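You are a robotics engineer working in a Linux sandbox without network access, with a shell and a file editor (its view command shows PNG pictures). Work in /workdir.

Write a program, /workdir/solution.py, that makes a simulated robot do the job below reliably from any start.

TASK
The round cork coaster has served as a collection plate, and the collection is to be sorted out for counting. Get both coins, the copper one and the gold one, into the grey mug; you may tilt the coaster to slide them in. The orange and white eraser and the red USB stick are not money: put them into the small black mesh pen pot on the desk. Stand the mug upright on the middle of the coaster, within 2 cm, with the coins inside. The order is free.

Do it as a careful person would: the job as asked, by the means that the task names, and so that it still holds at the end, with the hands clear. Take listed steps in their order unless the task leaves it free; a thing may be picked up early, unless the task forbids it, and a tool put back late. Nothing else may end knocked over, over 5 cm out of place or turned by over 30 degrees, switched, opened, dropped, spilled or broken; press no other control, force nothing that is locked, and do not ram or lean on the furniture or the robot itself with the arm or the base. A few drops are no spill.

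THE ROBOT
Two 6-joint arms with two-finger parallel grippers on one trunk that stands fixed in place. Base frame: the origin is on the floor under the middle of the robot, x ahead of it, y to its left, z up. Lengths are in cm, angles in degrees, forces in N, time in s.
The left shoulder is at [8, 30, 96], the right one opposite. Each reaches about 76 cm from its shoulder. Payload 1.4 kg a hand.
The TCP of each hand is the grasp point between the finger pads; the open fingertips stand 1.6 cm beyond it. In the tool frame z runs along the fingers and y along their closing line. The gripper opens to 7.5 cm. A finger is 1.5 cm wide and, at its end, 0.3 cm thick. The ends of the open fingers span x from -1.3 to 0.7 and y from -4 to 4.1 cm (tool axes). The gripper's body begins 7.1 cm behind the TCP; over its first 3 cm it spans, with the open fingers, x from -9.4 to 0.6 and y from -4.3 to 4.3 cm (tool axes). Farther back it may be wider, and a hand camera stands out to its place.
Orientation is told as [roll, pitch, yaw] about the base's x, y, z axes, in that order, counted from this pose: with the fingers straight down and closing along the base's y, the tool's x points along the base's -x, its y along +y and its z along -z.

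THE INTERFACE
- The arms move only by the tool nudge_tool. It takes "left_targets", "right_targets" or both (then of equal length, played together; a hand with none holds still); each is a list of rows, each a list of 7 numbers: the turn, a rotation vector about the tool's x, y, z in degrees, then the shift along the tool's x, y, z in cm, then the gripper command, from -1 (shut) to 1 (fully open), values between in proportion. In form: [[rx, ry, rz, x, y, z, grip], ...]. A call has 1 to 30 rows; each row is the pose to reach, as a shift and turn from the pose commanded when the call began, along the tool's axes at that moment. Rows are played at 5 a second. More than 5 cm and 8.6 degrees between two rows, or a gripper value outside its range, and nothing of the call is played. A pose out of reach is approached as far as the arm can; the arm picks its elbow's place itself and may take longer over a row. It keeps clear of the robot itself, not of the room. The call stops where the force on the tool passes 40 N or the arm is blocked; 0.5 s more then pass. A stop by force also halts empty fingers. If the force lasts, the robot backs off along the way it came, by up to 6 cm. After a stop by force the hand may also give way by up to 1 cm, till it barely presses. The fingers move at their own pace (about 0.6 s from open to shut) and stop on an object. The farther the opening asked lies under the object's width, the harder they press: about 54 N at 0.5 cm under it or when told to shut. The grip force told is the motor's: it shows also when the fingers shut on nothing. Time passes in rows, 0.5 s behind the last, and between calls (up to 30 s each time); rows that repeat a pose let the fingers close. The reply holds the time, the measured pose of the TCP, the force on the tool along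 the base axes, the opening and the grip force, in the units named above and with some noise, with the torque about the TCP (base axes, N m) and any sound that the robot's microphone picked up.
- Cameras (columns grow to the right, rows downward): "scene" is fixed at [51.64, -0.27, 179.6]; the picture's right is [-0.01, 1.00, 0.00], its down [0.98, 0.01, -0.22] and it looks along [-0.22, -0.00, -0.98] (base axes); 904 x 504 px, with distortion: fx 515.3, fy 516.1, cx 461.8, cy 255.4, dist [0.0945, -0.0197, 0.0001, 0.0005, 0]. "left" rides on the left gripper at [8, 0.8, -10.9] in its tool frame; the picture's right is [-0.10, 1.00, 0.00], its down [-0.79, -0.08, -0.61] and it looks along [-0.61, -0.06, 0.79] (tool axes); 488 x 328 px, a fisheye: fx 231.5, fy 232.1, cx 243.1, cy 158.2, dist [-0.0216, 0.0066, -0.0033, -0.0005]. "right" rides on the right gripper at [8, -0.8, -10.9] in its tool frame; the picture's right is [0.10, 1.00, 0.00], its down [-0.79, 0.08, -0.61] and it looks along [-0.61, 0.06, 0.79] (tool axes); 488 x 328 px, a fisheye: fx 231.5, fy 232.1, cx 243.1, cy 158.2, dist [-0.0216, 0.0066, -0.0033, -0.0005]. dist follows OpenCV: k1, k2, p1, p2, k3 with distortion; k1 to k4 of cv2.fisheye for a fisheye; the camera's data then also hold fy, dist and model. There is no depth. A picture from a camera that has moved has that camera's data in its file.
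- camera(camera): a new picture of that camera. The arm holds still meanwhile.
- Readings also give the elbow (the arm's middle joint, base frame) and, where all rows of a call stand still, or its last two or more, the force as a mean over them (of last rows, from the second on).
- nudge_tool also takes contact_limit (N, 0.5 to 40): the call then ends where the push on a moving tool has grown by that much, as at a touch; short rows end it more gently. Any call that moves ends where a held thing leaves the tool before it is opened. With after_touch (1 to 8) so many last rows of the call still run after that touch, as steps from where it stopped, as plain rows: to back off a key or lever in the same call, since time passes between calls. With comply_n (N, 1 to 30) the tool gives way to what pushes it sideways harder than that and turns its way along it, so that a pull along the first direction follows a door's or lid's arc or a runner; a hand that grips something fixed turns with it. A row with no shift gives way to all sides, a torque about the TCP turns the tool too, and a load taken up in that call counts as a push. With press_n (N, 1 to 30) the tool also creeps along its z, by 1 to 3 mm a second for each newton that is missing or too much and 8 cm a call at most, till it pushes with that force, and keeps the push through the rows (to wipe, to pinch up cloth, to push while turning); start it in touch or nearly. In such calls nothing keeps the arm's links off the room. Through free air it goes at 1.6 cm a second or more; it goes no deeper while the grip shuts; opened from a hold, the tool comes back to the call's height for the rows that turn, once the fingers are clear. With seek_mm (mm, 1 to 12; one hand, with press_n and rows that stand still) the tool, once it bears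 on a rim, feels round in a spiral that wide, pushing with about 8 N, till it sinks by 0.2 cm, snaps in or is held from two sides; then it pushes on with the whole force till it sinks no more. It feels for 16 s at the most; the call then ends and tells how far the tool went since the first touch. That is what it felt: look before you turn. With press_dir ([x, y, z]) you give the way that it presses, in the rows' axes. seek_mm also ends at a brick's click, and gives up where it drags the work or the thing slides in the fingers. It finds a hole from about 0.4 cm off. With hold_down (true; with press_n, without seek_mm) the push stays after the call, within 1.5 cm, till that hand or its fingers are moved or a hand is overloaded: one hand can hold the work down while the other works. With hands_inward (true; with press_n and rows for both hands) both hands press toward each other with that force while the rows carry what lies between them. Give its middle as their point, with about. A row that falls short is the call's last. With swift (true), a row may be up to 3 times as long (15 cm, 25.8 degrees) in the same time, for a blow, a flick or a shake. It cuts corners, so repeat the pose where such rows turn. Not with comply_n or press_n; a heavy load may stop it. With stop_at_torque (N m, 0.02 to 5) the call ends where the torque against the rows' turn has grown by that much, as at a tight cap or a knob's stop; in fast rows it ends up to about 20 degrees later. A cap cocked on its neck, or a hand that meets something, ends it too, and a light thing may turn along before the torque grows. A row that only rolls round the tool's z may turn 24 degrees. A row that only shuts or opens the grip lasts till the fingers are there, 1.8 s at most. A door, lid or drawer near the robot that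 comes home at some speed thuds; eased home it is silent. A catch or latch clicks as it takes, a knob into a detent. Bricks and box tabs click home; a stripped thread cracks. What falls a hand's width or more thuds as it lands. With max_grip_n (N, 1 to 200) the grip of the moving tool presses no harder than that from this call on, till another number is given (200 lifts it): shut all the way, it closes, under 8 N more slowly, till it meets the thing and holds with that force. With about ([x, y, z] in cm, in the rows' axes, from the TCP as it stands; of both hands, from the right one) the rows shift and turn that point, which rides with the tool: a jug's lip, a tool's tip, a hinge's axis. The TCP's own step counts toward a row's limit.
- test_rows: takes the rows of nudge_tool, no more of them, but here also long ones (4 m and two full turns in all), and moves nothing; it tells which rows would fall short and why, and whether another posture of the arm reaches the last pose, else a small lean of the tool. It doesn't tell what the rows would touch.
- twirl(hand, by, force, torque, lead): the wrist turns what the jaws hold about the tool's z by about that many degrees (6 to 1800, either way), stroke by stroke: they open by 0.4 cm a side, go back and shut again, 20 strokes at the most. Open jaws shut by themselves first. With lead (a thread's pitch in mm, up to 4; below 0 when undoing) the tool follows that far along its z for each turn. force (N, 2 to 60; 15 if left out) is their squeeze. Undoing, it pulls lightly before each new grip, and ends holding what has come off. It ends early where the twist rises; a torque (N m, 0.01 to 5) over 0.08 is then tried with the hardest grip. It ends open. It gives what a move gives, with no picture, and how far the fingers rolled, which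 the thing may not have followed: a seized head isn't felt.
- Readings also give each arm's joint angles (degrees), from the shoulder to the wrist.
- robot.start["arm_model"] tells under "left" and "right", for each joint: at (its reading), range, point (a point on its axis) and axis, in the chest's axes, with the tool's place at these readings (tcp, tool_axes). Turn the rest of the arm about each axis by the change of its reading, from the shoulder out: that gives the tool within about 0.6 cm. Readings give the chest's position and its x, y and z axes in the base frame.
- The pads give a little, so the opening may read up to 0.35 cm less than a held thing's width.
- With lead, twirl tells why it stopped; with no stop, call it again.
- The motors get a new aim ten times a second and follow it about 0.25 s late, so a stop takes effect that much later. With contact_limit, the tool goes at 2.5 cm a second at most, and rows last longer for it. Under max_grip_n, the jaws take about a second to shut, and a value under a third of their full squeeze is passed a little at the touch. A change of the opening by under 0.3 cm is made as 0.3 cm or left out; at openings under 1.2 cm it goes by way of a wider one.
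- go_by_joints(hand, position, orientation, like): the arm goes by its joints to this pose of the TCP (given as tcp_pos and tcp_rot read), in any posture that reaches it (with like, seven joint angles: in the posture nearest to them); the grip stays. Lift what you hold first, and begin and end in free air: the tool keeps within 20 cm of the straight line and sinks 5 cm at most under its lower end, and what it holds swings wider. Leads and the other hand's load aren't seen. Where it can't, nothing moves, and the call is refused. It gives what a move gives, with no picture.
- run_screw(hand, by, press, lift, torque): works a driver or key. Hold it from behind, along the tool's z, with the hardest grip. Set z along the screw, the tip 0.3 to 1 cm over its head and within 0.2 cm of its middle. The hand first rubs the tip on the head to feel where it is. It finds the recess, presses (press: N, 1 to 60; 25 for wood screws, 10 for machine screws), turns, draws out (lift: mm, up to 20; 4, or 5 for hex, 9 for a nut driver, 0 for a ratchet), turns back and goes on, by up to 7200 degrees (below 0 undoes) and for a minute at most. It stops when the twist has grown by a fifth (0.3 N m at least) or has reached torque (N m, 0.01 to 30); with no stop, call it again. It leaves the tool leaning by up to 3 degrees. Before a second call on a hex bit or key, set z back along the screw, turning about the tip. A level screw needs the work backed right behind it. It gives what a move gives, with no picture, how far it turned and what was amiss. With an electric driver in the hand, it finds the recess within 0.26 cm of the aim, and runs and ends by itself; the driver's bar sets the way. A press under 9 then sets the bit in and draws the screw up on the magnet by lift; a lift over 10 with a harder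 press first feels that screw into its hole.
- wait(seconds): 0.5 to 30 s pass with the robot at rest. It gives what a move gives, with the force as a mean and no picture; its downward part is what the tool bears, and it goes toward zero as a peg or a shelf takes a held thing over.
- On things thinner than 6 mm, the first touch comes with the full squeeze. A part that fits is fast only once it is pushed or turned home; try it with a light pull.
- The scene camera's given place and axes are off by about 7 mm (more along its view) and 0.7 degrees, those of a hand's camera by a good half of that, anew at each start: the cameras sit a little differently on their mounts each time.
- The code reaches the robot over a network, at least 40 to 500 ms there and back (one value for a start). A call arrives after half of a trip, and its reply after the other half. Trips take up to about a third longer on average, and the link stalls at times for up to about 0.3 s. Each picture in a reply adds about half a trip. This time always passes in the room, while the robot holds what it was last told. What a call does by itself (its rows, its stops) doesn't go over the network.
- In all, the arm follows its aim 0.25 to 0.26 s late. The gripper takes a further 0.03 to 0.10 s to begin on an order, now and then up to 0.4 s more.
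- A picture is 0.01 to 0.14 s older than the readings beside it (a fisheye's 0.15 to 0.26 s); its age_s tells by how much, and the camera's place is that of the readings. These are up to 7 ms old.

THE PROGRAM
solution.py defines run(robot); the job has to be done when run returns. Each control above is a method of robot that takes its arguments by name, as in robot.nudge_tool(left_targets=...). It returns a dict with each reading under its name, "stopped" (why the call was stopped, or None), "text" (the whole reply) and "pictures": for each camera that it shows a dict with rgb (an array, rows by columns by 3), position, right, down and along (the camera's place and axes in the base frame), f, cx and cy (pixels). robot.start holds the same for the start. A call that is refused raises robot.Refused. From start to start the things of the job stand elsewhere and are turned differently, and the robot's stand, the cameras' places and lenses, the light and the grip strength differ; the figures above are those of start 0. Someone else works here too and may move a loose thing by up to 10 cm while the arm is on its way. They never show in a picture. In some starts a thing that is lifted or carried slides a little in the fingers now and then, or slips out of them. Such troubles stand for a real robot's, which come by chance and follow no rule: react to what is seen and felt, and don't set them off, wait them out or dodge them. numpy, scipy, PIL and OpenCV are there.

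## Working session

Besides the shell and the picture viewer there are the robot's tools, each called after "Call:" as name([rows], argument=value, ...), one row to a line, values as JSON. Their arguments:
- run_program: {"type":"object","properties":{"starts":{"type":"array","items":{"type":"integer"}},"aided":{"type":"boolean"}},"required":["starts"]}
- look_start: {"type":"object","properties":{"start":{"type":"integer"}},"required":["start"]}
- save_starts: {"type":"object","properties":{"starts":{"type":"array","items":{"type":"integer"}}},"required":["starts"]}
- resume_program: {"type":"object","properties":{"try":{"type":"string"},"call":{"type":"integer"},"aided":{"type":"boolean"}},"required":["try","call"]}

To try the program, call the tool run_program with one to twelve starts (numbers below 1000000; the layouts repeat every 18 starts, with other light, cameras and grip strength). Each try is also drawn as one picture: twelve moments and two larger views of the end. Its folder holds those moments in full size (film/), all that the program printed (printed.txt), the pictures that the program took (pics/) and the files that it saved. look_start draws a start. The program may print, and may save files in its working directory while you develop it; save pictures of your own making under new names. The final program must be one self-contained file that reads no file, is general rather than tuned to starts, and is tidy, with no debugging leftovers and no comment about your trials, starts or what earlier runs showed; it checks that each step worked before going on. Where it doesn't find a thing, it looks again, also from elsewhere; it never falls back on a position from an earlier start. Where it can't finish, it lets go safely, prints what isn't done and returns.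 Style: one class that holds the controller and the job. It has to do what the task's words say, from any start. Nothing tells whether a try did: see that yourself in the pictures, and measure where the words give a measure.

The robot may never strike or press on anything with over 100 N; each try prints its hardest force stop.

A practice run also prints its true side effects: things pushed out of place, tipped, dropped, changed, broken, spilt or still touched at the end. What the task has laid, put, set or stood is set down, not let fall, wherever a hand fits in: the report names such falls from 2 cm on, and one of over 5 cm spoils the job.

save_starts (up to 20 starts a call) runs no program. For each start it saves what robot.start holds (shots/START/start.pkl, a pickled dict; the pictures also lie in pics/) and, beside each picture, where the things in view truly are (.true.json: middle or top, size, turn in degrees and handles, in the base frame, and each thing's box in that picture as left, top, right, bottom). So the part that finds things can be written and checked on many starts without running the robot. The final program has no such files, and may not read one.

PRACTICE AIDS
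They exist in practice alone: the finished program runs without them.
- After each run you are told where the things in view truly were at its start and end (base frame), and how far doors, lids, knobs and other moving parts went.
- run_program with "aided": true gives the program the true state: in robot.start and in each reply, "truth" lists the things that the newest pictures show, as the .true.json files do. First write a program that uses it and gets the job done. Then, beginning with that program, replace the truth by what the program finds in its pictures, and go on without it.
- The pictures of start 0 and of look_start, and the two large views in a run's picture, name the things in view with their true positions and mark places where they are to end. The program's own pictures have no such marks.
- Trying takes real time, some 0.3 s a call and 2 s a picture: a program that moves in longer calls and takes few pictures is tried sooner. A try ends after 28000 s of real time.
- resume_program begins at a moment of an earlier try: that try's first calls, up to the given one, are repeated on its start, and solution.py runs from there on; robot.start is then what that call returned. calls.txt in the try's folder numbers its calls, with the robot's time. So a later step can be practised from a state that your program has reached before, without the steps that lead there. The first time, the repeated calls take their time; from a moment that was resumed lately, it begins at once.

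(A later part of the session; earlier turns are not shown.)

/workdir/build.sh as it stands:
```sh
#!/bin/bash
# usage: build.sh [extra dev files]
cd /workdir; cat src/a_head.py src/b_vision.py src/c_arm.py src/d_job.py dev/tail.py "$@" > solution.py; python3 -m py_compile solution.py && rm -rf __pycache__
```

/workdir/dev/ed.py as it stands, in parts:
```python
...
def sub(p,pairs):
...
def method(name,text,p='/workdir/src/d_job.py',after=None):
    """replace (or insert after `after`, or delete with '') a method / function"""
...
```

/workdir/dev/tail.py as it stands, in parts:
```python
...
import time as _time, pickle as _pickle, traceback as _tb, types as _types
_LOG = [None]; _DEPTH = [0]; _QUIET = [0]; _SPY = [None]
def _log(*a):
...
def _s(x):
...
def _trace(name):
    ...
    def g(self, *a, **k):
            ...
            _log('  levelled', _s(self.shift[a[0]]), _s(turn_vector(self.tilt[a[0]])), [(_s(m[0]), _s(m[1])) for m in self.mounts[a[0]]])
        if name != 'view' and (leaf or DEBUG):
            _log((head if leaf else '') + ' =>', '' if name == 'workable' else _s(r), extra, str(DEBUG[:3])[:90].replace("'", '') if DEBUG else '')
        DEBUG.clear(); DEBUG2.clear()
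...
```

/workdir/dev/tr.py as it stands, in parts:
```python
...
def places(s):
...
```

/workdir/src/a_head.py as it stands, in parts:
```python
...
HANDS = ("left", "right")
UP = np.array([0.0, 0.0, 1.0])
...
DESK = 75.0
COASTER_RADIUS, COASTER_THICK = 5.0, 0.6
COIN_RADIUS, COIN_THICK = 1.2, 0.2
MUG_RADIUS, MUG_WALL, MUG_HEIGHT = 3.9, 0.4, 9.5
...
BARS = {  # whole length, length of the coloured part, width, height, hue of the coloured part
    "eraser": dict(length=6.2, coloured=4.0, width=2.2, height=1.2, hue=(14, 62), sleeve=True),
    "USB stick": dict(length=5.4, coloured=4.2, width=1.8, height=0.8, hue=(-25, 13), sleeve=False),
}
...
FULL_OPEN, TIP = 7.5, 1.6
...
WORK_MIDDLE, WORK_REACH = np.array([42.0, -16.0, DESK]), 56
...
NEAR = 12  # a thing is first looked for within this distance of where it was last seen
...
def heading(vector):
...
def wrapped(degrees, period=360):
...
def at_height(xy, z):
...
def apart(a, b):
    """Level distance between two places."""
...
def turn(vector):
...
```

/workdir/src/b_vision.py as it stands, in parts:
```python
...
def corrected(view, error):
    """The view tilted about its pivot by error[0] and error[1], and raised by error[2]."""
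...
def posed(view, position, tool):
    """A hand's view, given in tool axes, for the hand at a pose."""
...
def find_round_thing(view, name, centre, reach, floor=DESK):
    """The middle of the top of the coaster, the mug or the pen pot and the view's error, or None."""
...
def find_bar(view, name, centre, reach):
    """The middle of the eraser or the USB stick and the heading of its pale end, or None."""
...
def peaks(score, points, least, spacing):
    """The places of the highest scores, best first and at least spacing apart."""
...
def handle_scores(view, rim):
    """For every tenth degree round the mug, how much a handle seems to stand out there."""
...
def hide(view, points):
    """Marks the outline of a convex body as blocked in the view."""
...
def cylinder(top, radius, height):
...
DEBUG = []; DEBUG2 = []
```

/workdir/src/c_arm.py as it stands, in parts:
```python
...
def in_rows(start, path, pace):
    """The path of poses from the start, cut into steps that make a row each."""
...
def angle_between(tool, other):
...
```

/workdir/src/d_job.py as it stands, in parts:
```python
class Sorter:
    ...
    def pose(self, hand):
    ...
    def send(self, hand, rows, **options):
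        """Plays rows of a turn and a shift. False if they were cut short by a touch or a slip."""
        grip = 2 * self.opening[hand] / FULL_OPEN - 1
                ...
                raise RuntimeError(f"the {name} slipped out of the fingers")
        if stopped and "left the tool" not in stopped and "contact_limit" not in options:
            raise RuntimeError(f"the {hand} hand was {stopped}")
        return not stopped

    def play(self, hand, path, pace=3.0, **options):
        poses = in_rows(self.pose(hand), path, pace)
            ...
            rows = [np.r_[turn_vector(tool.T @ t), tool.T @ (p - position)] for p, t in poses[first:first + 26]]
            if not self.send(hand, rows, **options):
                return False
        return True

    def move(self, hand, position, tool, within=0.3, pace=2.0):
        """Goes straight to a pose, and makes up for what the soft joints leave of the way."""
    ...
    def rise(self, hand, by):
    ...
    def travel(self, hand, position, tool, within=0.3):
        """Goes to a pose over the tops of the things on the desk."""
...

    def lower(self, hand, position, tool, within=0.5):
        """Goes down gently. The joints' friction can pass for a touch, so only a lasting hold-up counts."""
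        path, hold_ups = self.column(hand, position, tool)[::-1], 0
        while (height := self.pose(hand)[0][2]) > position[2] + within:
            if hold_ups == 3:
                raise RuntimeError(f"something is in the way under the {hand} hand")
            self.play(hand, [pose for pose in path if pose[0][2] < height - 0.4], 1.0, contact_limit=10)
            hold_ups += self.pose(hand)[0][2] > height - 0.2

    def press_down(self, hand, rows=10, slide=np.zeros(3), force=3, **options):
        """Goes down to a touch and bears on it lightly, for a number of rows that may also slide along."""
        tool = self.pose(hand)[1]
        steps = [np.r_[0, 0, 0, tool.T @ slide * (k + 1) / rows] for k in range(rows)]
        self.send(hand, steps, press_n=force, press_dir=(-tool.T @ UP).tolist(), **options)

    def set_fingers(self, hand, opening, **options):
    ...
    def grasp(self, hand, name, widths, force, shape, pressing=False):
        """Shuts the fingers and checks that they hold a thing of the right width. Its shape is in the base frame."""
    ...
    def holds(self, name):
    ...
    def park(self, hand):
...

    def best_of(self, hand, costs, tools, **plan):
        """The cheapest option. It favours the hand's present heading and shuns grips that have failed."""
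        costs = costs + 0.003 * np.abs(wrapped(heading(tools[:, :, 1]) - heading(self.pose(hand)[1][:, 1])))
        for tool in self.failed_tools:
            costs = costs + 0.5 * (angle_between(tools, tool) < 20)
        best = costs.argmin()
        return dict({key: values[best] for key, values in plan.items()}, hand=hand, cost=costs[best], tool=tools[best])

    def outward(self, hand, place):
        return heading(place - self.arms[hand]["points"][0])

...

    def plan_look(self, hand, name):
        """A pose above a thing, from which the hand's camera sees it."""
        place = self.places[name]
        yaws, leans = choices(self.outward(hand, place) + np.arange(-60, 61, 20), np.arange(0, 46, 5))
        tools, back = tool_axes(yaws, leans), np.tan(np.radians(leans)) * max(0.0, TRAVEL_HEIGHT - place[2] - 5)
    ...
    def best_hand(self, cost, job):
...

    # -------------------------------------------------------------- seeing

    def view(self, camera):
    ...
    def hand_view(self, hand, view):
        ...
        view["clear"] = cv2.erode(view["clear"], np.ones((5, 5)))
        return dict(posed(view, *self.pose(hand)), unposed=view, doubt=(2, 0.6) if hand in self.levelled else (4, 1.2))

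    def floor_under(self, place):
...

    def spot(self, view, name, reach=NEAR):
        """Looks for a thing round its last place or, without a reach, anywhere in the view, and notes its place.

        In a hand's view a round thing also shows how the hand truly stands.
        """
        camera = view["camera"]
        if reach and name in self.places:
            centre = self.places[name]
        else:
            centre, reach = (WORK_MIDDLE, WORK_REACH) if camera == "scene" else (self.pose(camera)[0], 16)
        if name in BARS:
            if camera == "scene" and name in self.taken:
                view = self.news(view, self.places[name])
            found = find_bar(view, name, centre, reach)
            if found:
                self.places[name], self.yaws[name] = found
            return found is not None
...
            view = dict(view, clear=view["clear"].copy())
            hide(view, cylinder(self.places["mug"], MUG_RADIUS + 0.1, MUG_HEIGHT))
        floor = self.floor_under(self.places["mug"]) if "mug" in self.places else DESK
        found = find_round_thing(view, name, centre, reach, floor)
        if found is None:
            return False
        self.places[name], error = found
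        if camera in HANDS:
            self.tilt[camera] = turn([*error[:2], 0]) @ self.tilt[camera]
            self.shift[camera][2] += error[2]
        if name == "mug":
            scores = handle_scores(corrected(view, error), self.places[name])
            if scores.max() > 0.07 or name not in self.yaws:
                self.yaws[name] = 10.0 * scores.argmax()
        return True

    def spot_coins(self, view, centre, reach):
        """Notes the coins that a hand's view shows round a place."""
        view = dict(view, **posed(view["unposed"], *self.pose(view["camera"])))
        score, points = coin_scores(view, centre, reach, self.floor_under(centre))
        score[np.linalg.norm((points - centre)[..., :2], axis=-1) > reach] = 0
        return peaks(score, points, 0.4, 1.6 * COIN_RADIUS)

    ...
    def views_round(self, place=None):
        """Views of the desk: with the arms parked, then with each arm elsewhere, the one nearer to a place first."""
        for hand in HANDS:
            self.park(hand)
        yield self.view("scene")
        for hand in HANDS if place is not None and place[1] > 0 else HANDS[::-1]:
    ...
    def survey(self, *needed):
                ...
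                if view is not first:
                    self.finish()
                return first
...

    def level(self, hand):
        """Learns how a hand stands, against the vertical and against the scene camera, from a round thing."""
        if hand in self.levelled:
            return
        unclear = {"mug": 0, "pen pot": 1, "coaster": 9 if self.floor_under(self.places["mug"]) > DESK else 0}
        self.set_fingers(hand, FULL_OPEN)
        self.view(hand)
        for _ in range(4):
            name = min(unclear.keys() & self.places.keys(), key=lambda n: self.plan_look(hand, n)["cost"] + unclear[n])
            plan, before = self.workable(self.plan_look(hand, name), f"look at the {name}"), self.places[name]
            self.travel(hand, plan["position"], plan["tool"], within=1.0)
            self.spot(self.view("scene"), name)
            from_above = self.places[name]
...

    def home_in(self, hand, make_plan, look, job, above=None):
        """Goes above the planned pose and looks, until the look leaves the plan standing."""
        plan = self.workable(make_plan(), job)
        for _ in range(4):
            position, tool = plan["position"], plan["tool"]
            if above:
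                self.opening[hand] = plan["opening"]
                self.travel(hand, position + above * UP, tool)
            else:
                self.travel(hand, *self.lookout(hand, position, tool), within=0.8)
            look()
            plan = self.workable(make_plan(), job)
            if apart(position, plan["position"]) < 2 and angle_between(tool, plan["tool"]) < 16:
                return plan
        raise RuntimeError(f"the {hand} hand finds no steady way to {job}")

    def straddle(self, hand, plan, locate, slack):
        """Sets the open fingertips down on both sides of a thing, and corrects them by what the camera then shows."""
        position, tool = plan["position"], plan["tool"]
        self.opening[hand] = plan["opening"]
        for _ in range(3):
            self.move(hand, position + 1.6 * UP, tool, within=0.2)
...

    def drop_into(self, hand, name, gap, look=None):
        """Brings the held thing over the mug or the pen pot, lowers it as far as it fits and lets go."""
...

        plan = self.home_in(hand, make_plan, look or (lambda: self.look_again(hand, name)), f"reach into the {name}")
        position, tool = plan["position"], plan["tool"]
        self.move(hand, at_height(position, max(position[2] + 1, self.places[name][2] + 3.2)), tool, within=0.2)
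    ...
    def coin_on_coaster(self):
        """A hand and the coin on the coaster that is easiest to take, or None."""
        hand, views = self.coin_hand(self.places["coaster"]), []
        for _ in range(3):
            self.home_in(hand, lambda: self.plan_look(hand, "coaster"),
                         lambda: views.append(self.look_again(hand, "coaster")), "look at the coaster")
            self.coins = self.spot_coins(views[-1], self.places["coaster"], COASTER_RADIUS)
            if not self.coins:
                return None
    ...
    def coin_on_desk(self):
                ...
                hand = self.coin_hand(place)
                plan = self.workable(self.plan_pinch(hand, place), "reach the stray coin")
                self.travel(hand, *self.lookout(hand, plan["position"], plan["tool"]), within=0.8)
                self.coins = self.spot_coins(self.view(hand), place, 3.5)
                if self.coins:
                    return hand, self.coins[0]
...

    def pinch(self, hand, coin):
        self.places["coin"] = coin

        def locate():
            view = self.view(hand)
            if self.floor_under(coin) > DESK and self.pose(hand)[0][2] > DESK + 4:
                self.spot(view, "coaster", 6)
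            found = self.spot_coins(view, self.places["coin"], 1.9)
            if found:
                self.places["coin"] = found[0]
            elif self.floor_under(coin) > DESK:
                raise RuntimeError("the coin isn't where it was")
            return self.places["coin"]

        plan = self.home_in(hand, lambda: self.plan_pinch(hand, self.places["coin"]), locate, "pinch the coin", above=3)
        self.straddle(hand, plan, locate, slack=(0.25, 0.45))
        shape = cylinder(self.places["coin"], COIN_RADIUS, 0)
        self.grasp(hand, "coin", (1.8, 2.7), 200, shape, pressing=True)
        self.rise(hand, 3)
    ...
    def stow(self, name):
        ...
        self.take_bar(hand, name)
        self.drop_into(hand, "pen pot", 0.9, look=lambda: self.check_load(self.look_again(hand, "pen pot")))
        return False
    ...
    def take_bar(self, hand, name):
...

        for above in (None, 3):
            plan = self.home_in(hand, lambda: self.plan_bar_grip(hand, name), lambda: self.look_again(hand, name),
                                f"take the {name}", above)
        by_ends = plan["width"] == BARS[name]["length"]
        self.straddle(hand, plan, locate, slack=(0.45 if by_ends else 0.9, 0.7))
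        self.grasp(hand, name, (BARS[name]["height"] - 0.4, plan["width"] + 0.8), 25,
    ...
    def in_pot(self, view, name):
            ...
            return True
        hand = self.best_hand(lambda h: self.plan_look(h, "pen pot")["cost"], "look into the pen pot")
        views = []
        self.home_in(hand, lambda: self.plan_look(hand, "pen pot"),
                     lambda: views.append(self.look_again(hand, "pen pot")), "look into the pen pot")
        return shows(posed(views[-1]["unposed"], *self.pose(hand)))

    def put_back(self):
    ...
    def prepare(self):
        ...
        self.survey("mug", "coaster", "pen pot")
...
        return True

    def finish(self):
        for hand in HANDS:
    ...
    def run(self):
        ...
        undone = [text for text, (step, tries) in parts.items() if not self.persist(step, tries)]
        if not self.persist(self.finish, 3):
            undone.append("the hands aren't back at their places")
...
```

```bash
cd /workdir && ./lg 011_start9 | grep -v 'notice\|survey\|best_hand\|STOP' | cut -c1-150
```

```text
0 prepare
1 spot <scene> mug => False  [(mug, 0.67)]
1 spot <scene> coaster => True [23.8,-7.4,75.6]  [(coaster, 0.96)]
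1 spot <scene> pen pot => True [30.2,-50.4,84.8]  [(pen pot, 0.65)]
3 spot <scene> mug => True [34.8,-27.0,84.5] 270.00 [(mug, 0.83)]
3 finish
10 spot <scene> coaster => False  [(coaster, 0.09)]
12 spot <right> coaster => True [23.6,-5.6,75.6]  [(coaster, 0.95), (share, 1.0, [-0.3, 1.3, -0.5])]
12 levelled [0.2,-1.8,-0.5] [-0.3,1.3,0.0] [('[-0.3,0.1,-0.0]', '0.41'), ('[-0.2,0.1,-0.3]', '0.65')]
12 move_coin
15 spot <scene> mug => True [34.8,-26.8,84.5] 270.00 [(mug, 0.7)]
15 spot <scene> coaster => True [23.8,-7.4,75.6]  [(coaster, 0.96)]
15 spot <scene> pen pot => True [30.2,-50.4,84.8]  [(pen pot, 0.66)]
15 coin_on_coaster
19 spot <right> coaster => True [23.9,-7.3,75.6] None [(coaster, 0.96), (share, 1.0, [-0.2, 0.1, -0.0])]
19 spot_coins <right> [23.9,-7.3,75.6] 5.00 => ([21.9,-8.0,75.7],[26.1,-7.5,75.7])  [(peak, 0.48, [21.9, -8.0]), (peak, 0.48, [26.1, -7.5])]
19 pinch right [26.1,-7.5,75.7]
24 spot <right> coaster 6 => True [23.6,-7.4,75.6] None [(coaster, 0.95), (share, 0.9, [-0.6, 0.1, 0.2])]
24 spot_coins <right> [26.1,-7.5,75.7] 1.90 => ([25.6,-7.8,75.7])  [(peak, 0.62, [25.6, -7.8])]
30 spot <right> coaster 6 => True [24.0,-7.5,75.6] None [(coaster, 0.96), (share, 0.82, [-0.6, 0.7, 0.1])]
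30 spot_coins <right> [25.6,-7.8,75.7] 1.90 => ([26.1,-7.7,75.7])  [(peak, 0.7, [26.1, -7.7])]
30 straddle right {[26.1,-7.7,77.2] right cost=0.00 y48/l-0/r0} f slack=(0.25,0.45)
35 spot_coins <right> [26.1,-7.7,75.7] 1.90 => ([26.2,-7.6,75.7])  [(peak, 0.46, [26.2, -7.6])]
35 grasp right coin (1.80,2.70) 200 <(72, 3)> pressing=True
39 drop_into right mug 0.70
43 spot <right> mug => True [36.0,-28.3,84.4] 280.00 [(mug, 0.79), (share, 0.62, [0.6, 1.7, -0.6])]
49 move_coin
52 spot <scene> mug => True [35.0,-26.7,84.5] 280.00 [(mug, 0.78)]
52 spot <scene> coaster => True [23.8,-7.3,75.6] None [(coaster, 0.96)]
52 spot <scene> pen pot => True [30.2,-50.4,84.8] None [(pen pot, 0.66)]
52 coin_on_coaster
57 spot <right> coaster => True [23.5,-7.5,75.6] None [(coaster, 0.96), (share, 1.0, [0.1, -0.5, 0.2])]
57 spot_coins <right> [23.5,-7.5,75.6] 5.00 => ([21.6,-8.3,75.7])  [(peak, 0.41, [21.6, -8.3])]
57 pull_coaster right
70 spot <right> coaster => True [25.6,-7.2,75.6] None [(coaster, 0.97), (share, 0.92, [-0.3, 0.0, -0.1])]
74 spot <right> coaster => True [25.9,-7.6,75.6] None [(coaster, 0.96), (share, 1.0, [-0.0, -0.1, 0.0])]
74 spot_coins <right> [25.9,-7.6,75.6] 5.00 => ([24.0,-8.1,75.7])  [(peak, 0.5, [24.0, -8.1])]
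74 pinch right [24.0,-8.1,75.7]
80 spot <right> coaster 6 => True [25.7,-7.2,75.6] None [(coaster, 0.95), (share, 0.72, [-0.7, -0.0, 0.2])]
80 spot_coins <right> [24.0,-8.1,75.7] 1.90 => ([23.8,-7.7,75.7])  [(peak, 0.69, [23.8, -7.7])]
80 straddle right {[23.8,-7.7,77.2] right cost=0.00 y66/l-0/r0} f slack=(0.25,0.45)
85 spot_coins <right> [23.8,-7.7,75.7] 1.90 => ([23.8,-7.5,75.7])  [(peak, 0.63, [23.8, -7.5])]
85 grasp right coin (1.80,2.70) 200 <(72, 3)> pressing=True
89 drop_into right mug 0.70
93 spot <right> mug => True [36.0,-28.3,84.4] 280.00 [(mug, 0.86), (share, 0.66, [0.6, 1.0, -0.4])]
99 place_mug
102 spot <scene> mug => True [34.8,-26.9,84.5] 280.00 [(mug, 0.79)]
102 spot <scene> coaster => True [25.9,-7.8,75.6] None [(coaster, 0.96)]
102 spot <scene> pen pot => True [30.2,-50.4,84.8] None [(pen pot, 0.66)]
106 spot <right> mug => True [35.4,-27.7,84.4] 280.00 [(mug, 0.87), (share, 0.86, [2.1, -0.5, -0.2])]
109 grasp right mug (0.10,1.50) 200 <(72, 3)>
112 carry right [28.2,-4.3,87.0] y-40/l15/r-0
116 spot <right> coaster => True [25.4,-7.5,75.6] None [(coaster, 0.77), (share, 0.43, [0.3, -0.3, -0.1])]
118 set_down right 3.00
122 place_mug
126 spot <scene> mug => True [26.3,-7.3,85.1] 270.00 [(mug, 0.85)]
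126 spot <scene> coaster => True [25.8,-7.7,75.6] None [(coaster, 0.89)]
126 spot <scene> pen pot => True [30.2,-50.4,84.8] None [(pen pot, 0.65)]
126 stow eraser
127 spot <scene> mug => True [26.3,-7.3,85.1] 270.00 [(mug, 0.85)]
127 spot <scene> coaster => True [25.8,-7.7,75.6] None [(coaster, 0.89)]
127 spot <scene> pen pot => True [30.2,-50.4,84.8] None [(pen pot, 0.66)]
127 spot <scene> eraser => True [37.2,-59.4,75.6] 272.00 [(0.46, [37.2, -59.4]), (0.46, [37.2, -59.4]), (0.47, [37.2, -59.4])]
127 take_bar right eraser
131 spot <right> eraser => True [36.8,-61.9,75.6] 275.00 [(0.45, [36.8, -61.9]), (0.45, [36.8, -61.9]), (0.46, [36.8, -61.9])]
135 spot <right> eraser => True [36.5,-62.0,75.6] 275.00 [(0.48, [36.5, -62.0]), (0.48, [36.5, -62.0]), (0.48, [36.5, -62.0])]
142 spot <right> eraser => True [36.9,-61.4,75.6] 275.00 [(0.51, [36.9, -61.4]), (0.51, [36.9, -61.4]), (0.51, [36.9, -61.4])]
142 straddle right {[37.0,-61.3,76.9] width=2.20 right cost=0.52 y-92/l4/r-6} f slack=(0.90,0.70)
148 spot <right> eraser 4 => True [37.4,-61.6,75.6] 276.00 [(0.41, [37.4, -61.6]), (0.41, [37.4, -61.6]), (0.42, [37.4, -61.6])]
148 grasp right eraser (0.80,3.00) 25 <(12, 3)>
151 drop_into right pen pot 0.90 look=f
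155 spot <right> pen pot => True [30.7,-53.0,84.8] None [(pen pot, 0.55), (share, 0.22, [0.4, -0.3, 0.1])]
155 check_load <right>
155 => None  [(0.84, [37.5, -61.3]), (0.84, [37.5, -61.4]), (1.25, [37.6, -61.3])]
159 spot <right> pen pot => True [29.6,-53.7,84.8] None [(pen pot, 0.48), (share, 0.33, [0.3, -0.4, -0.3])]
159 check_load <right>
159 => None  [(0.85, [37.5, -61.4]), (0.85, [37.5, -61.4]), (1.13, [37.6, -61.4])]
166 stow eraser
170 spot <scene> mug => True [26.3,-7.3,85.1] 270.00 [(mug, 0.85)]
170 spot <scene> coaster => True [25.8,-7.7,75.6] None [(coaster, 0.89)]
170 spot <scene> pen pot => True [30.0,-50.5,84.8] None [(pen pot, 0.6)]
170 spot <scene> eraser => True [29.9,-50.8,75.6] 56.00 [(0.45, [29.9, -50.8]), (0.45, [29.9, -50.8]), (0.57, [29.9, -50.8])]
170 stow USB stick
171 spot <scene> mug => True [26.3,-7.3,85.1] 270.00 [(mug, 0.85)]
171 spot <scene> coaster => True [25.8,-7.7,75.6] None [(coaster, 0.89)]
171 spot <scene> pen pot => True [30.0,-50.5,84.8] None [(pen pot, 0.59)]
171 spot <scene> USB stick => True [21.1,-49.0,75.4] 4.00 [(0.61, [21.1, -49.0]), (0.67, [21.1, -48.9])]
171 take_bar right USB stick
176 spot <right> USB stick => False  [(2.03, [21.9, -52.8]), (2.03, [21.9, -52.8])]
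176 !!! the right hand doesn't see the USB stick
176 stow USB stick
179 spot <scene> mug => True [26.3,-7.3,85.1] 270.00 [(mug, 0.85)]
179 spot <scene> coaster => True [25.8,-7.7,75.6] None [(coaster, 0.9)]
179 spot <scene> pen pot => True [30.0,-50.5,84.8] None [(pen pot, 0.6)]
179 spot <scene> USB stick => True [21.1,-49.0,75.4] 3.00 [(0.7, [21.1, -49.0]), (0.8, [21.1, -49.0])]
179 take_bar right USB stick
183 spot <right> USB stick => False  [(1.24, [21.4, -53.0]), (1.24, [21.4, -53.0])]
183 !!! the right hand doesn't see the USB stick
183 stow USB stick
186 spot <scene> mug => True [26.3,-7.3,85.1] 270.00 [(mug, 0.85)]
186 spot <scene> coaster => True [25.8,-7.7,75.6] None [(coaster, 0.89)]
186 spot <scene> pen pot => True [30.0,-50.5,84.8] None [(pen pot, 0.6)]
186 spot <scene> USB stick => True [21.1,-48.9,75.4] 5.00 [(0.64, [21.1, -48.9]), (0.69, [21.1, -49.0])]
186 take_bar right USB stick
191 spot <right> USB stick => False  [(2.48, [21.7, -53.6]), (2.49, [21.7, -53.6])]
191 !!! the right hand doesn't see the USB stick
191 stow USB stick
195 spot <scene> mug => True [26.3,-7.3,85.1] 270.00 [(mug, 0.85)]
195 spot <scene> coaster => True [25.8,-7.7,75.6] None [(coaster, 0.9)]
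195 spot <scene> pen pot => True [30.0,-50.5,84.8] None [(pen pot, 0.6)]
195 spot <scene> USB stick => True [21.1,-49.0,75.4] 3.00 [(0.67, [21.1, -49.0]), (0.74, [21.1, -49.0])]
195 take_bar right USB stick
200 spot <right> USB stick => False  [(1.45, [21.6, -53.0]), (1.45, [21.6, -53.0])]
200 !!! the right hand doesn't see the USB stick
200 stow USB stick
204 spot <scene> mug => True [26.3,-7.3,85.1] 270.00 [(mug, 0.85)]
204 spot <scene> coaster => True [25.8,-7.7,75.6] None [(coaster, 0.89)]
204 spot <scene> pen pot => True [30.0,-50.5,84.8] None [(pen pot, 0.59)]
204 spot <scene> USB stick => True [21.1,-48.9,75.4] 4.00 [(0.67, [21.1, -48.9]), (0.7, [21.1, -49.0])]
204 take_bar right USB stick
209 spot <right> USB stick => True [20.5,-51.4,75.4] 17.00 [(0.31, [20.5, -51.4]), (0.35, [20.5, -51.4])]
213 spot <right> USB stick => True [20.0,-51.1,75.4] 18.00 [(0.36, [20.0, -51.1]), (0.38, [20.0, -51.1])]
219 spot <right> USB stick => True [20.6,-50.9,75.4] 19.00 [(0.47, [20.6, -50.9]), (0.49, [20.6, -50.9])]
219 straddle right {[20.7,-51.0,76.8] width=1.80 right cost=0.90 y-168/l4/r-6} f slack=(0.90,0.70)
224 spot <right> USB stick 4 => False
224 grasp right USB stick (0.40,2.60) 25 <(12, 3)>
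226 drop_into right pen pot 0.90 look=f
231 spot <right> pen pot => True [30.5,-52.2,84.8] None [(pen pot, 0.55), (share, 0.48, [1.6, -1.3, -0.1])]
231 check_load <right>
231 => None  [(0.83, [19.7, -51.0])]
238 stow USB stick
242 spot <scene> mug => True [26.3,-7.3,85.1] 270.00 [(mug, 0.85)]
242 spot <scene> coaster => True [25.8,-7.7,75.6] None [(coaster, 0.89)]
242 spot <scene> pen pot => True [30.1,-50.4,84.8] None [(pen pot, 0.61)]
242 spot <scene> USB stick => True [29.6,-49.5,75.4] 357.00 [(0.93, [29.6, -49.5])]
242 finish
```

```bash
cd /workdir && ./sheet 011_start9 176 183 209 219 224 155; ./lg 011_start9 171 176 -m | grep -v spot | cut -c1-140
```

```text
171 best_hand f take the USB stick to the pen pot => right
171 take_bar right USB stick
171 home_in right f f take the USB stick None
171 workable {[20.5,-49.0,76.6] width=1.80 right cost=0.57 y4/l32/r0} take the USB stick =>
171 travel right [20.5,-49.0,90.0] y4/l32/r0 within=0.80
172 . r 18r  -> [20.2,-47.2,89.2] [-1.0,-33.7,4.8] w=3.02 F=[2.1,-3.0,0.7]
173 . r 1r  -> [20.4,-47.2,89.9] [-2.4,-34.6,5.2] w=3.02 F=[1.2,-3.8,-0.3]
174 notice_moves USB stick pen pot mug => ()  [(mug, 0.85), (pen pot, 0.47)]
176 !!! the right hand doesn't see the USB stick
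176 stow USB stick
176 survey pen pot
176 travel right [40.0,-32.0,88.4] y0/l-3/r1 within=1.00
```

View /workdir/dev/v.png

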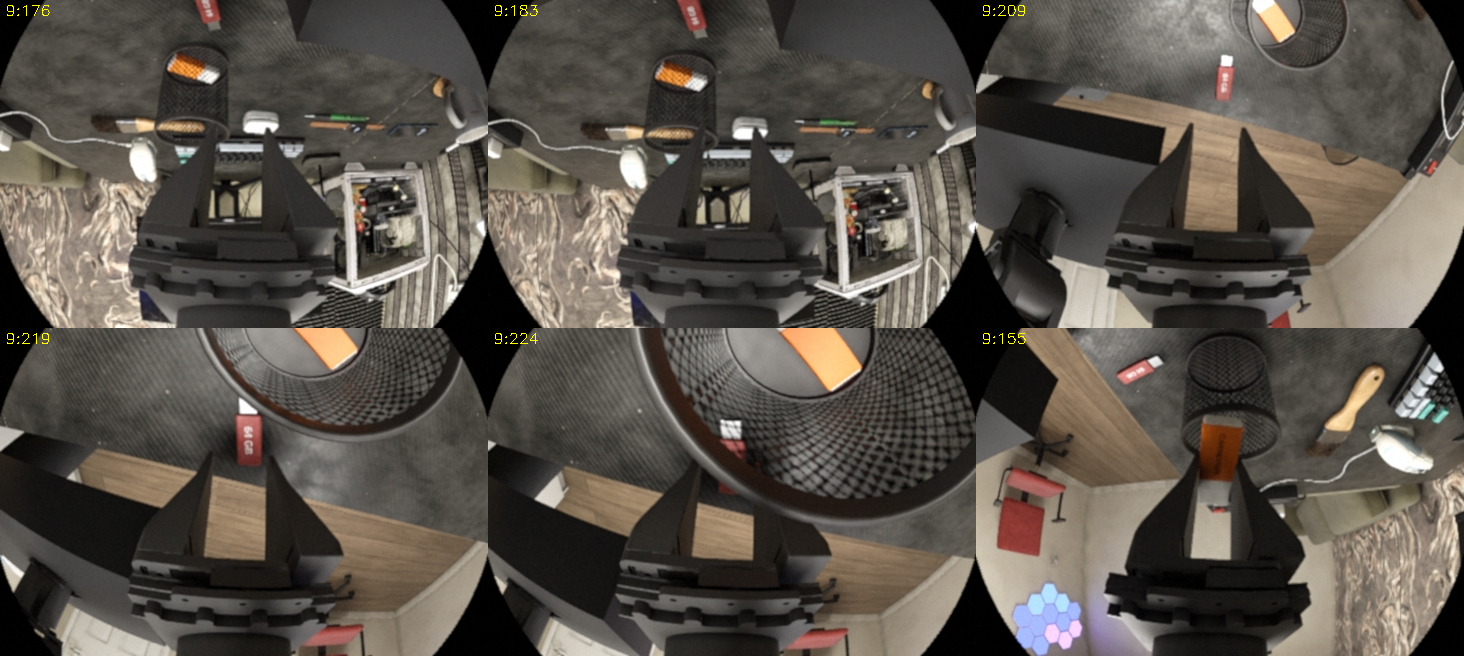

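```bash
cd /workdir && python3 - <<'E'
import sys; sys.path.insert(0,'dev')
from ed import *
method('lookout','')
method('lower','''
    def lower(self, hand, position, tool, within=0.5):
        """Goes down in short steps, and gives up as soon as something bears the hand."""
        column = self.column(hand, position, tool)[::-1]
        path = in_rows(column[0], column, 0.4)
        for _ in range(16):
            height = self.pose(hand)[0][2]
            if height < position[2] + within:
                return
            self.play(hand, [next((pose for pose in path if pose[0][2] < height - 1.5), path[-1])], 1.0)
            if self.reading[f"{hand}_wrist_force"][2] > 9:
                break
        raise RuntimeError(f"something is in the way under the {hand} hand")
''')
method('best_of','''
    def best_of(self, hand, costs, tools, **plan):
        """The cheapest option. It favours the hand's present heading and shuns grips that have failed."""
        swing = np.abs(wrapped(heading(tools[:, :, 1]) - heading(self.pose(hand)[1][:, 1])))
        costs = costs + 0.002 * swing + 0.2 * (swing > 12)
        for tool in self.failed_tools:
            costs = costs + 0.5 * (angle_between(tools, tool) < 20)
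        best = costs.argmin()
        return dict({key: values[best] for key, values in plan.items()}, hand=hand, cost=costs[best], tool=tools[best])
''')
method('spot','''
    def spot(self, view, name, reach=NEAR):
        """Looks for a thing round its last place or, without a reach, anywhere in the view, and notes its place."""
        camera = view["camera"]
        if reach and name in self.places:
            centre = self.places[name]
        else:
            centre, reach = (WORK_MIDDLE, WORK_REACH) if camera == "scene" else (self.pose(camera)[0], 16)
        if camera in HANDS:
            view = posed(view["unposed"], *self.pose(camera))
        place = (self.spot_bar if name in BARS else self.spot_round_thing)(view, name, centre, reach)
        if place is None:
            return False
        if camera in HANDS and name in self.places:
            shift = self.shift[camera] + (self.places[name] - place) * [1, 1, 0]
            if apart(self.places[name], place) < 3.5 and np.hypot(*shift[:2]) < 5:
                self.shift[camera] = shift  # the thing wasn't moved: it is the hand that stands off
                return True
        self.places[name] = place
        return True

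    def spot_bar(self, view, name, centre, reach):
        if view["camera"] == "scene" and name in self.taken:
            view = self.news(view, self.places[name])
        found = find_bar(view, name, centre, reach)
        if found is None:
            return None
        place, self.yaws[name] = found
        return place

    def spot_round_thing(self, view, name, centre, reach):
        """The middle of a round thing's top. In a hand's view it also shows the hand's true tilt and height."""
        camera = view["camera"]
        if name == "coaster" and "mug" in self.places and not self.holds("mug"):
            view = dict(view, clear=view["clear"].copy())
            hide(view, cylinder(self.places["mug"], MUG_RADIUS + 0.1, MUG_HEIGHT))
        floor = self.floor_under(self.places["mug"]) if "mug" in self.places else DESK
        found = find_round_thing(view, name, centre, reach, floor)
        if found is None:
            return None
        place, error = found
        if camera in HANDS:
            self.tilt[camera] = turn([*error[:2], 0]) @ self.tilt[camera]
            self.shift[camera][2] += error[2]
        if name == "mug" and (camera == "scene" or name not in self.yaws):
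            scores = handle_scores(corrected(view, error), place)
            if scores.max() > 0.07 or name not in self.yaws:
                self.yaws[name] = 10.0 * scores.argmax()
        return place
''')
sub(J,[("""        return dict(posed(view, *self.pose(hand)), unposed=view, doubt=(2, 0.6) if hand in self.levelled else (4, 1.2))
""","""        view["doubt"] = (2, 0.6) if hand in self.levelled else (4, 1.2)
        return dict(posed(view, *self.pose(hand)), unposed=view)
"""),("""        view = dict(view, **posed(view["unposed"], *self.pose(view["camera"])))
""","""        view = posed(view["unposed"], *self.pose(view["camera"]))
"""),("return peaks(score, points, 0.4, 1.6","return peaks(score, points, 0.33, 1.6"),
("""        if stopped and "left the tool" not in stopped and "contact_limit" not in options:
            raise RuntimeError(f"the {hand} hand was {stopped}")
        return not stopped
""","""        if stopped and "left the tool" not in stopped:
            raise RuntimeError(f"the {hand} hand was {stopped}")
        return not stopped
"""),("def play(self, hand, path, pace=3.0, **options):","def play(self, hand, path, pace=3.0):"),
("""            if not self.send(hand, rows, **options):
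                return False
        return True
""","""            if not self.send(hand, rows):
                return
"""),("False if they were cut short by a touch or a slip.","False if they were cut short."),
("""                plan = self.workable(self.plan_pinch(hand, place), "reach the stray coin")
                self.travel(hand, *self.lookout(hand, plan["position"], plan["tool"]), within=0.8)
                self.coins = self.spot_coins(self.view(hand), place, 3.5)
""","""                plan = self.workable(self.plan_look(hand, place), "look at the stray coin")
                self.travel(hand, plan["position"], plan["tool"], within=1.0)
                self.coins = self.spot_coins(self.view(hand), place, 3.5)
"""),('''    def plan_look(self, hand, name):
        """A pose above a thing, from which the hand's camera sees it."""
        place = self.places[name]
''','''    def plan_look(self, hand, place):
        """A pose above a place, from which the hand's camera sees it."""
'''),("""        hand, views = self.coin_hand(self.places["coaster"]), []
        for _ in range(3):
            self.home_in(hand, lambda: self.plan_look(hand, "coaster"),
                         lambda: views.append(self.look_again(hand, "coaster")), "look at the coaster")
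            self.coins = self.spot_coins(views[-1], self.places["coaster"], COASTER_RADIUS)
""","""        hand = self.coin_hand(self.places["coaster"])
        for _ in range(3):
            view = self.look_at(hand, "coaster")
            self.coins = self.spot_coins(view, self.places["coaster"], COASTER_RADIUS - 0.5)
"""),("""        for above in (None, 3):
            plan = self.home_in(hand, lambda: self.plan_bar_grip(hand, name), lambda: self.look_again(hand, name),
                                f"take the {name}", above)
""","""        self.look_at(hand, name)
        plan = self.home_in(hand, lambda: self.plan_bar_grip(hand, name), lambda: self.look_again(hand, name),
                            f"take the {name}", above=3)
"""),("""        hand = self.best_hand(lambda h: self.plan_look(h, "pen pot")["cost"], "look into the pen pot")
        views = []
        self.home_in(hand, lambda: self.plan_look(hand, "pen pot"),
                     lambda: views.append(self.look_again(hand, "pen pot")), "look into the pen pot")
        return shows(posed(views[-1]["unposed"], *self.pose(hand)))
""","""        hand = self.nearest_hand("pen pot")
        return shows(posed(self.look_at(hand, "pen pot")["unposed"], *self.pose(hand)))
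"""),("""self.level(self.best_hand(lambda h: self.plan_look(h, "pen pot")["cost"], "reach the pen pot"))""","""self.level(self.nearest_hand("pen pot"))"""),
("""    # -------------------------------------------------------------- seeing
""","""    def nearest_hand(self, name):
        return self.best_hand(lambda hand: self.plan_look(hand, self.places[name])["cost"], f"reach the {name}")

    # -------------------------------------------------------------- seeing
""")])
method('level','''
    def level(self, hand):
        """Learns where a hand's camera sits, from the open fingers, and how the hand is tilted, from a round thing."""
        if hand in self.levelled:
            return
        self.set_fingers(hand, FULL_OPEN)
        self.view(hand)
        unclear = {"mug": 0, "pen pot": 1, "coaster": 9 if self.floor_under(self.places["mug"]) > DESK else 0}
        self.look_at(hand, min(unclear.keys() & self.places.keys(),
                               key=lambda name: self.plan_look(hand, self.places[name])["cost"] + unclear[name]))
        self.levelled.add(hand)
''')
method('home_in','''
    def home_in(self, hand, make_plan, look, job, above=None):
        """Goes above the planned pose and looks, until the look leaves the plan standing. It notes the view there."""
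        view = None
        for _ in range(6):
            plan = self.workable(make_plan(), job)
            position, tool = plan["position"], plan["tool"]
            position, tool = (position + above * UP, tool) if above else self.column(hand, position, tool)[-1]
            now, now_tool = self.pose(hand)
            if view and apart(now, position) < 2.2 and angle_between(tool, now_tool) < 18:
                return dict(plan, view=view)
            self.opening[hand] = plan.get("opening", self.opening[hand])
            self.travel(hand, position, tool, within=0.4 if above else 0.9)
            view = look()
        raise RuntimeError(f"the {hand} hand finds no steady way to {job}")

    def look_at(self, hand, name):
        """Finds a thing from a hand above it, and gives the view."""
        return self.home_in(hand, lambda: self.plan_look(hand, self.places[name]), lambda: self.look_again(hand, name),
                            f"look at the {name}")["view"]
''')
method('pinch','''
    def pinch(self, hand, coin):
        def look():
            view = self.view(hand)
            if self.floor_under(coin) > DESK and self.pose(hand)[0][2] > DESK + 4:
                self.spot(view, "coaster", 6)
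            found = self.spot_coins(view, self.places["coin"], 1.9)
            if not found:
                raise RuntimeError("the coin isn't where it was")
            self.places["coin"] = found[0]
            return view

        self.places["coin"] = coin
        plan = self.home_in(hand, lambda: self.plan_pinch(hand, self.places["coin"]), look, "pinch the coin", above=3)
        self.straddle(hand, "coin", plan, look, slack=(0.25, 0.45))
        self.grasp(hand, "coin", (1.8, 2.7), 200, cylinder(self.places["coin"], COIN_RADIUS, 0), pressing=True)
        self.rise(hand, 3)
''')
method('straddle','''
    def straddle(self, hand, name, plan, look, slack):
        """Sets the open fingertips down on both sides of a thing, and corrects them by what the camera then shows."""
        position, tool = plan["position"], plan["tool"]
        self.opening[hand] = plan["opening"]
        for _ in range(3):
            self.move(hand, position + 1.6 * UP, tool, within=0.2)
            self.press_down(hand)
            too_high = self.pose(hand)[0][2] - position[2]
            if too_high > 1.3:
                raise RuntimeError(f"the fingertips came down on something {too_high:.1f} cm high")
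            self.shift[hand][2] -= too_high
            look()
            now, now_tool = self.pose(hand)
            miss = (self.places[name] - now - now_tool @ plan["aim"]) * [1, 1, 0]
            across = abs(miss @ tool[:, 1])
            DEBUG.append(('high', round(float(too_high), 2), (miss @ tool).round(2)[:2].tolist()))
            if across < slack[1] and np.linalg.norm(miss) < slack[0] + across:
                return
            position = at_height(now + miss, position[2])
            self.rise(hand, 1.6)
        raise RuntimeError(f"the fingertips don't come to stand beside the {name}")
''')
sub(J,[("""        def locate():
            self.spot(self.view(hand), name, 4)
            return self.places[name]

""",""),("self.straddle(hand, plan, locate, slack=(0.45 if by_ends else 0.9, 0.7))","self.straddle(hand, name, plan, lambda: self.spot(self.view(hand), name, 4), (0.45 if by_ends else 0.9, 0.7))"),
("""                                f"reach""" if 0 else """        plan = self.home_in(hand, make_plan, look or (lambda: self.look_again(hand, name)), f"reach into the {name}")
""","""        def look():
            view = self.look_again(hand, name)
            if self.held["name"] in BARS:
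                self.check_load(view)
            return view

        plan = self.home_in(hand, make_plan, look, f"reach into the {name}")
"""),("def drop_into(self, hand, name, gap, look=None):","def drop_into(self, hand, name, gap):"),
(""", 0.9, look=lambda: self.check_load(self.look_again(hand, "pen pot")))""",", 0.9)")])
s=open(J).read().replace("self.finish()","self.park_both()").replace("def finish(self)","def park_both(self)").replace("self.persist(self.finish","self.persist(self.park_both")
s=s.replace("""        for hand in HANDS:
            self.park(hand)
        yield self.view("scene")""","""        self.park_both()
        yield self.view("scene")""")
open(J,'w').write(s)
sub('dev/tail.py',[("""extra = f"{_s(self.places[a[1]])} {_s(self.yaws.get(a[1], ''))}\"""","""extra = f"{_s(self.places[a[1]])} {_s(self.yaws.get(a[1]) or '')}" + (f" sh{_s(self.shift[a[0]['camera']])}" if a[0]['camera'] in HANDS else '')"""),
("        if name != 'view' and (leaf or DEBUG):","        if name == 'spot' and a[0]['camera'] == 'scene' and r and _LAST.get(a[1]) is not None and apart(_LAST[a[1]], self.places[a[1]]) < .5: DEBUG.clear(); return r\n        if name == 'spot' and a[0]['camera'] == 'scene' and r: _LAST[a[1]] = self.places[a[1]]\n        if leaf or DEBUG:"),("_QUIET = [0];","_QUIET = [0]; _LAST = {};"),
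("str(DEBUG[:3])[:90]","str(DEBUG[:1 if name == 'spot' and a[1] in BARS else 3])[:90]")])
E
sed -i "s/'travel','workable','level ','home_in','lower','release'/'travel','workable','level ','home_in','lower','release','survey','best_hand','check_load','coin_on_c','take_bar','prepare'/; s/    t=t.replace('position='/    if 'notice_moves' in t and '=> ()' in t and not moves: continue\n    t=t.replace(' => True',':').replace(' => False',': NO').replace('spot ','').replace(', ',',').replace('position='/" lg; ./build.sh
```

```text
(no output)
```

Call:
run_program(starts=[14,2,8])

```text
start 14: the program ran to its end; ended at 291 s after 220 calls; force stops 0; side effects: none; picture: runs/012_start14/film.png
truly, at the start (base frame, cm): coin middle [23.5, 12.1, 75.7], turned -155.0 degrees; mug middle [40.4, -3.5, 79.7], turned -45.0 degrees; coin middle [19.8, 10.4, 75.7], turned -155.0 degrees; eraser middle [54.8, 1.9, 75.6], turned -55.0 degrees; pen pot middle [63.2, -25.6, 79.9], turned 110.0 degrees; red usb stick middle [49.4, -19.1, 75.4], turned 143.0 degrees; coaster top [21.8, 10.8, 75.6], turned -155.0 degrees; buckle watch strap middle [42.8, 24.1, 75.2], turned to 0.9 degrees (shut -20.0, open 75.0); blue phone middle [33.0, 33.7, 75.4], turned 56.0 degrees; smart watch middle [46.7, 20.5, 75.5], turned 47.0 degrees; phone charging disc middle [59.5, 39.0, 88.1], turned to -0.0 degrees (shut 0.0, open 73.0); long watch strap middle [51.4, 16.1, 75.2], turned to 0.8 degrees (shut -20.0, open 75.0); pen middle [48.3, 12.9, 75.5], turned -43.0 degrees; control key middle [60.5, 18.5, 77.6], slid to -0.0 (shut 0.0, open 0.4); charging stand middle [62.4, 38.2, 81.7], turned -34.0 degrees; shift key middle [62.6, 19.1, 77.6], slid to -0.0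 (shut 0.0, open 0.4)
truly, at the end (base frame, cm): coin middle [24.5, 13.0, 76.4], turned 85.0 degrees; mug middle [23.6, 10.3, 80.3], turned -69.0 degrees; coin middle [23.4, 11.6, 76.5], turned 172.0 degrees; eraser middle [63.2, -25.9, 76.0], turned -54.0 degrees; pen pot middle [63.3, -25.8, 79.9], turned 109.0 degrees; red usb stick middle [63.4, -25.9, 77.0], turned -117.0 degrees; coaster top [23.0, 11.2, 75.6], turned -155.0 degrees; buckle watch strap middle [42.8, 24.1, 75.2], turned to 0.9 degrees (shut -20.0, open 75.0); blue phone middle [33.0, 33.7, 75.4], turned 56.0 degrees; smart watch middle [46.7, 20.5, 75.5], turned 47.0 degrees; phone charging disc middle [59.5, 39.0, 88.1], turned to -0.0 degrees (shut 0.0, open 73.0); long watch strap middle [51.4, 16.1, 75.2], turned to 0.8 degrees (shut -20.0, open 75.0); pen middle [48.3, 12.9, 75.5], turned -43.0 degrees; control key middle [60.5, 18.5, 77.6], slid to -0.0 (shut 0.0, open 0.4); charging stand middle [62.4, 38.2, 81.7], turned -34.0 degrees; shift key middle [62.6, 19.1, 77.6], slid to -0.0 (shut 0.0, open 0.4)
truly, parts that move: buckle watch strap turns from -20 (shut) to 75 (open) degrees: 0.9 at the start, 0.9 to 0.9 on the way, 0.9 at the end; phone charging disc turns from 0 (shut) to 73 (open) degrees: -0 at the start, -0 to -0 on the way, -0 at the end; long watch strap turns from -20 (shut) to 75 (open) degrees: 0.8 at the start, 0.8 to 0.8 on the way, 0.8 at the end; control key slides from 0 (shut) to 4 (open) mm: -0 at the start, -0 to -0 on the way, -0 at the end; shift key slides from 0 (shut) to 4 (open) mm: -0 at the start, -0 to -0 on the way, -0 at the end; earbud case lid turns from 0 (shut) to 105 (open) degrees: -0 at the start, -0 to -0 on the way, -0 at the end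; system key slides from 0 (shut) to 4 (open) mm: -0 at the start, -0 to -0 on the way, -0 at the end; alt key slides from 0 (shut) to 4 (open) mm: -0 at the start, -0 to -0 on the way, -0 at the end
The job is done.
calls 220, clock 291, cpu 17

start 2: the program ran to its end; ended at 281 s after 192 calls; force stops 0; side effects: none; picture: runs/012_start2/film.png
truly, at the start (base frame, cm): coin middle [46.4, 21.2, 75.7], turned 32.0 degrees; mug middle [45.7, 1.8, 79.7], turned -90.0 degrees; coin middle [49.8, 23.3, 75.7], turned 32.0 degrees; eraser middle [58.6, -4.2, 75.6], turned 167.0 degrees; pen pot middle [50.1, -20.5, 79.9], turned 143.0 degrees; red usb stick middle [46.5, -8.5, 75.4], turned 98.0 degrees; coaster top [47.8, 22.7, 75.6], turned 32.0 degrees; coaster middle [47.8, 22.7, 75.3], turned 32.0 degrees; socket block switch middle [47.8, -55.0, 79.1], turned to 7.0 degrees (shut -7.0, open 7.0); pen middle [68.3, 15.0, 75.5], turned -88.0 degrees; paint brush middle [71.7, -21.5, 75.8], turned -99.0 degrees; mouse dock plug middle [63.4, -55.0, 80.5], turned -90.0 degrees; buckle watch strap middle [72.3, 26.8, 75.2], turned to 0.9 degrees (shut -20.0, open 75.0); smart watch middle [72.5, 21.5, 75.5], turned 2.0 degrees; mouse dock lead middle [70.3, -45.7, 76.3]; blue phone middle [72.2, 40.5, 75.4], turned 11.0 degrees
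truly, at the end (base frame, cm): coin middle [47.3, 23.7, 76.4], turned 13.0 degrees; mug middle [47.2, 21.4, 80.3], turned -101.0 degrees; coin middle [47.0, 23.5, 76.6], turned -53.0 degrees; eraser middle [50.1, -19.9, 76.0], turned 5.0 degrees; pen pot middle [50.1, -20.4, 79.9], turned 143.0 degrees; red usb stick middle [50.7, -20.1, 77.0], turned 105.0 degrees; coaster top [48.1, 22.4, 75.6], turned 32.0 degrees; coaster middle [48.1, 22.4, 75.3], turned 32.0 degrees; socket block switch middle [47.8, -55.0, 79.1], turned to 7.0 degrees (shut -7.0, open 7.0); pen middle [68.3, 15.0, 75.5], turned -88.0 degrees; paint brush middle [71.7, -21.5, 75.8], turned -99.0 degrees; buckle watch strap middle [72.3, 26.8, 75.2], turned to 0.9 degrees (shut -20.0, open 75.0); mouse dock plug middle [63.4, -55.0, 80.5], turned -90.0 degrees; smart watch middle [72.5, 21.5, 75.5], turned 2.0 degrees; blue phone middle [72.2, 40.5, 75.4], turned 11.0 degrees; mouse dock lead middle [70.3, -45.7, 76.3]
truly, parts that move: socket block switch turns from -7 (shut) to 7 (open) degrees: 7 at the start, 7 to 7 on the way, 7 at the end; buckle watch strap turns from -20 (shut) to 75 (open) degrees: 0.9 at the start, 0.9 to 0.9 on the way, 0.9 at the end; earbud case lid turns from 0 (shut) to 105 (open) degrees: -0 at the start, -0 to -0 on the way, -0 at the end; long watch strap turns from -20 (shut) to 75 (open) degrees: 0.8 at the start, 0.8 to 0.8 on the way, 0.8 at the end; space bar slides from 0 (shut) to 4 (open) mm: -0 at the start, -0 to -0 on the way, -0 at the end; second alt key slides from 0 (shut) to 4 (open) mm: -0 at the start, -0 to -0 on the way, -0 at the end; function key slides from 0 (shut) to 4 (open) mm: -0 at the start, -0 to -0 on the way, -0 at the end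; menu key slides from 0 (shut) to 4 (open) mm: -0 at the start, -0 to -0 on the way, -0 at the end
The job is done.
calls 192, clock 280, cpu 16

start 8: the program ran to its end; ended at 339 s after 268 calls; force stops 0; side effects: none; picture: runs/012_start8/film.png
truly, at the start (base frame, cm): coin middle [33.9, 0.1, 75.7], turned 8.0 degrees; mug middle [46.5, -8.5, 79.7], turned -45.0 degrees; coin middle [37.8, 0.6, 75.7], turned 8.0 degrees; eraser middle [60.7, -7.1, 75.6], turned 46.0 degrees; pen pot middle [61.9, -30.1, 79.9], turned -97.0 degrees; red usb stick middle [49.4, -19.1, 75.4], turned 143.0 degrees; coaster top [35.8, 0.8, 75.6], turned 8.0 degrees; buckle watch strap middle [42.8, 24.1, 75.2], turned to 0.9 degrees (shut -20.0, open 75.0); blue phone middle [33.0, 33.7, 75.4], turned 56.0 degrees; smart watch middle [46.7, 20.5, 75.5], turned 47.0 degrees; long watch strap middle [51.4, 16.1, 75.2], turned to 0.8 degrees (shut -20.0, open 75.0); pen middle [48.3, 12.9, 75.5], turned -43.0 degrees; control key middle [60.5, 18.5, 77.6], slid to -0.0 (shut 0.0, open 0.4); charging stand middle [62.4, 38.2, 81.7], turned -34.0 degrees; shift key middle [62.6, 19.1, 77.6], slid to -0.0 (shut 0.0, open 0.4); caps lock key middle [63.7, 20.7, 77.7], slid to -0.0 (shut 0.0, open 0.4)
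truly, at the end (base frame, cm): coin middle [34.6, 3.2, 76.4], turned -2.0 degrees; mug middle [35.3, 1.2, 80.3], turned -62.0 degrees; coin middle [34.9, 1.3, 76.5], turned -33.0 degrees; eraser middle [62.0, -30.0, 76.5], turned 175.0 degrees; pen pot middle [61.9, -30.0, 79.9], turned -97.0 degrees; red usb stick middle [61.7, -31.7, 75.8], turned -51.0 degrees; coaster top [34.5, 2.6, 75.6], turned 8.0 degrees; buckle watch strap middle [42.8, 24.1, 75.2], turned to 0.9 degrees (shut -20.0, open 75.0); blue phone middle [33.0, 33.7, 75.4], turned 56.0 degrees; smart watch middle [46.7, 20.5, 75.5], turned 47.0 degrees; phone charging disc middle [59.5, 39.0, 88.1], turned to -0.0 degrees (shut 0.0, open 73.0); long watch strap middle [51.4, 16.1, 75.2], turned to 0.8 degrees (shut -20.0, open 75.0); pen middle [48.3, 12.9, 75.5], turned -43.0 degrees; control key middle [60.5, 18.5, 77.6], slid to -0.0 (shut 0.0, open 0.4); charging stand middle [62.4, 38.2, 81.7], turned -34.0 degrees; shift key middle [62.6, 19.1, 77.6], slid to -0.0 (shut 0.0, open 0.4)
truly, parts that move: buckle watch strap turns from -20 (shut) to 75 (open) degrees: 0.9 at the start, 0.9 to 0.9 on the way, 0.9 at the end; long watch strap turns from -20 (shut) to 75 (open) degrees: 0.8 at the start, 0.8 to 0.8 on the way, 0.8 at the end; control key slides from 0 (shut) to 4 (open) mm: -0 at the start, -0 to -0 on the way, -0 at the end; shift key slides from 0 (shut) to 4 (open) mm: -0 at the start, -0 to -0 on the way, -0 at the end; caps lock key slides from 0 (shut) to 4 (open) mm: -0 at the start, -0 to -0 on the way, -0 at the end; phone charging disc turns from 0 (shut) to 73 (open) degrees: -0 at the start, -0 to -0 on the way, -0 at the end; earbud case lid turns from 0 (shut) to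 105 (open) degrees: -0 at the start, -0 to -0 on the way, -0 at the end; system key slides from 0 (shut) to 4 (open) mm: -0 at the start, -0 to -0 on the way, -0 at the end
Setback: the right hand doesn't see the eraser.
The job is done.
calls 268, clock 339, cpu 25
```

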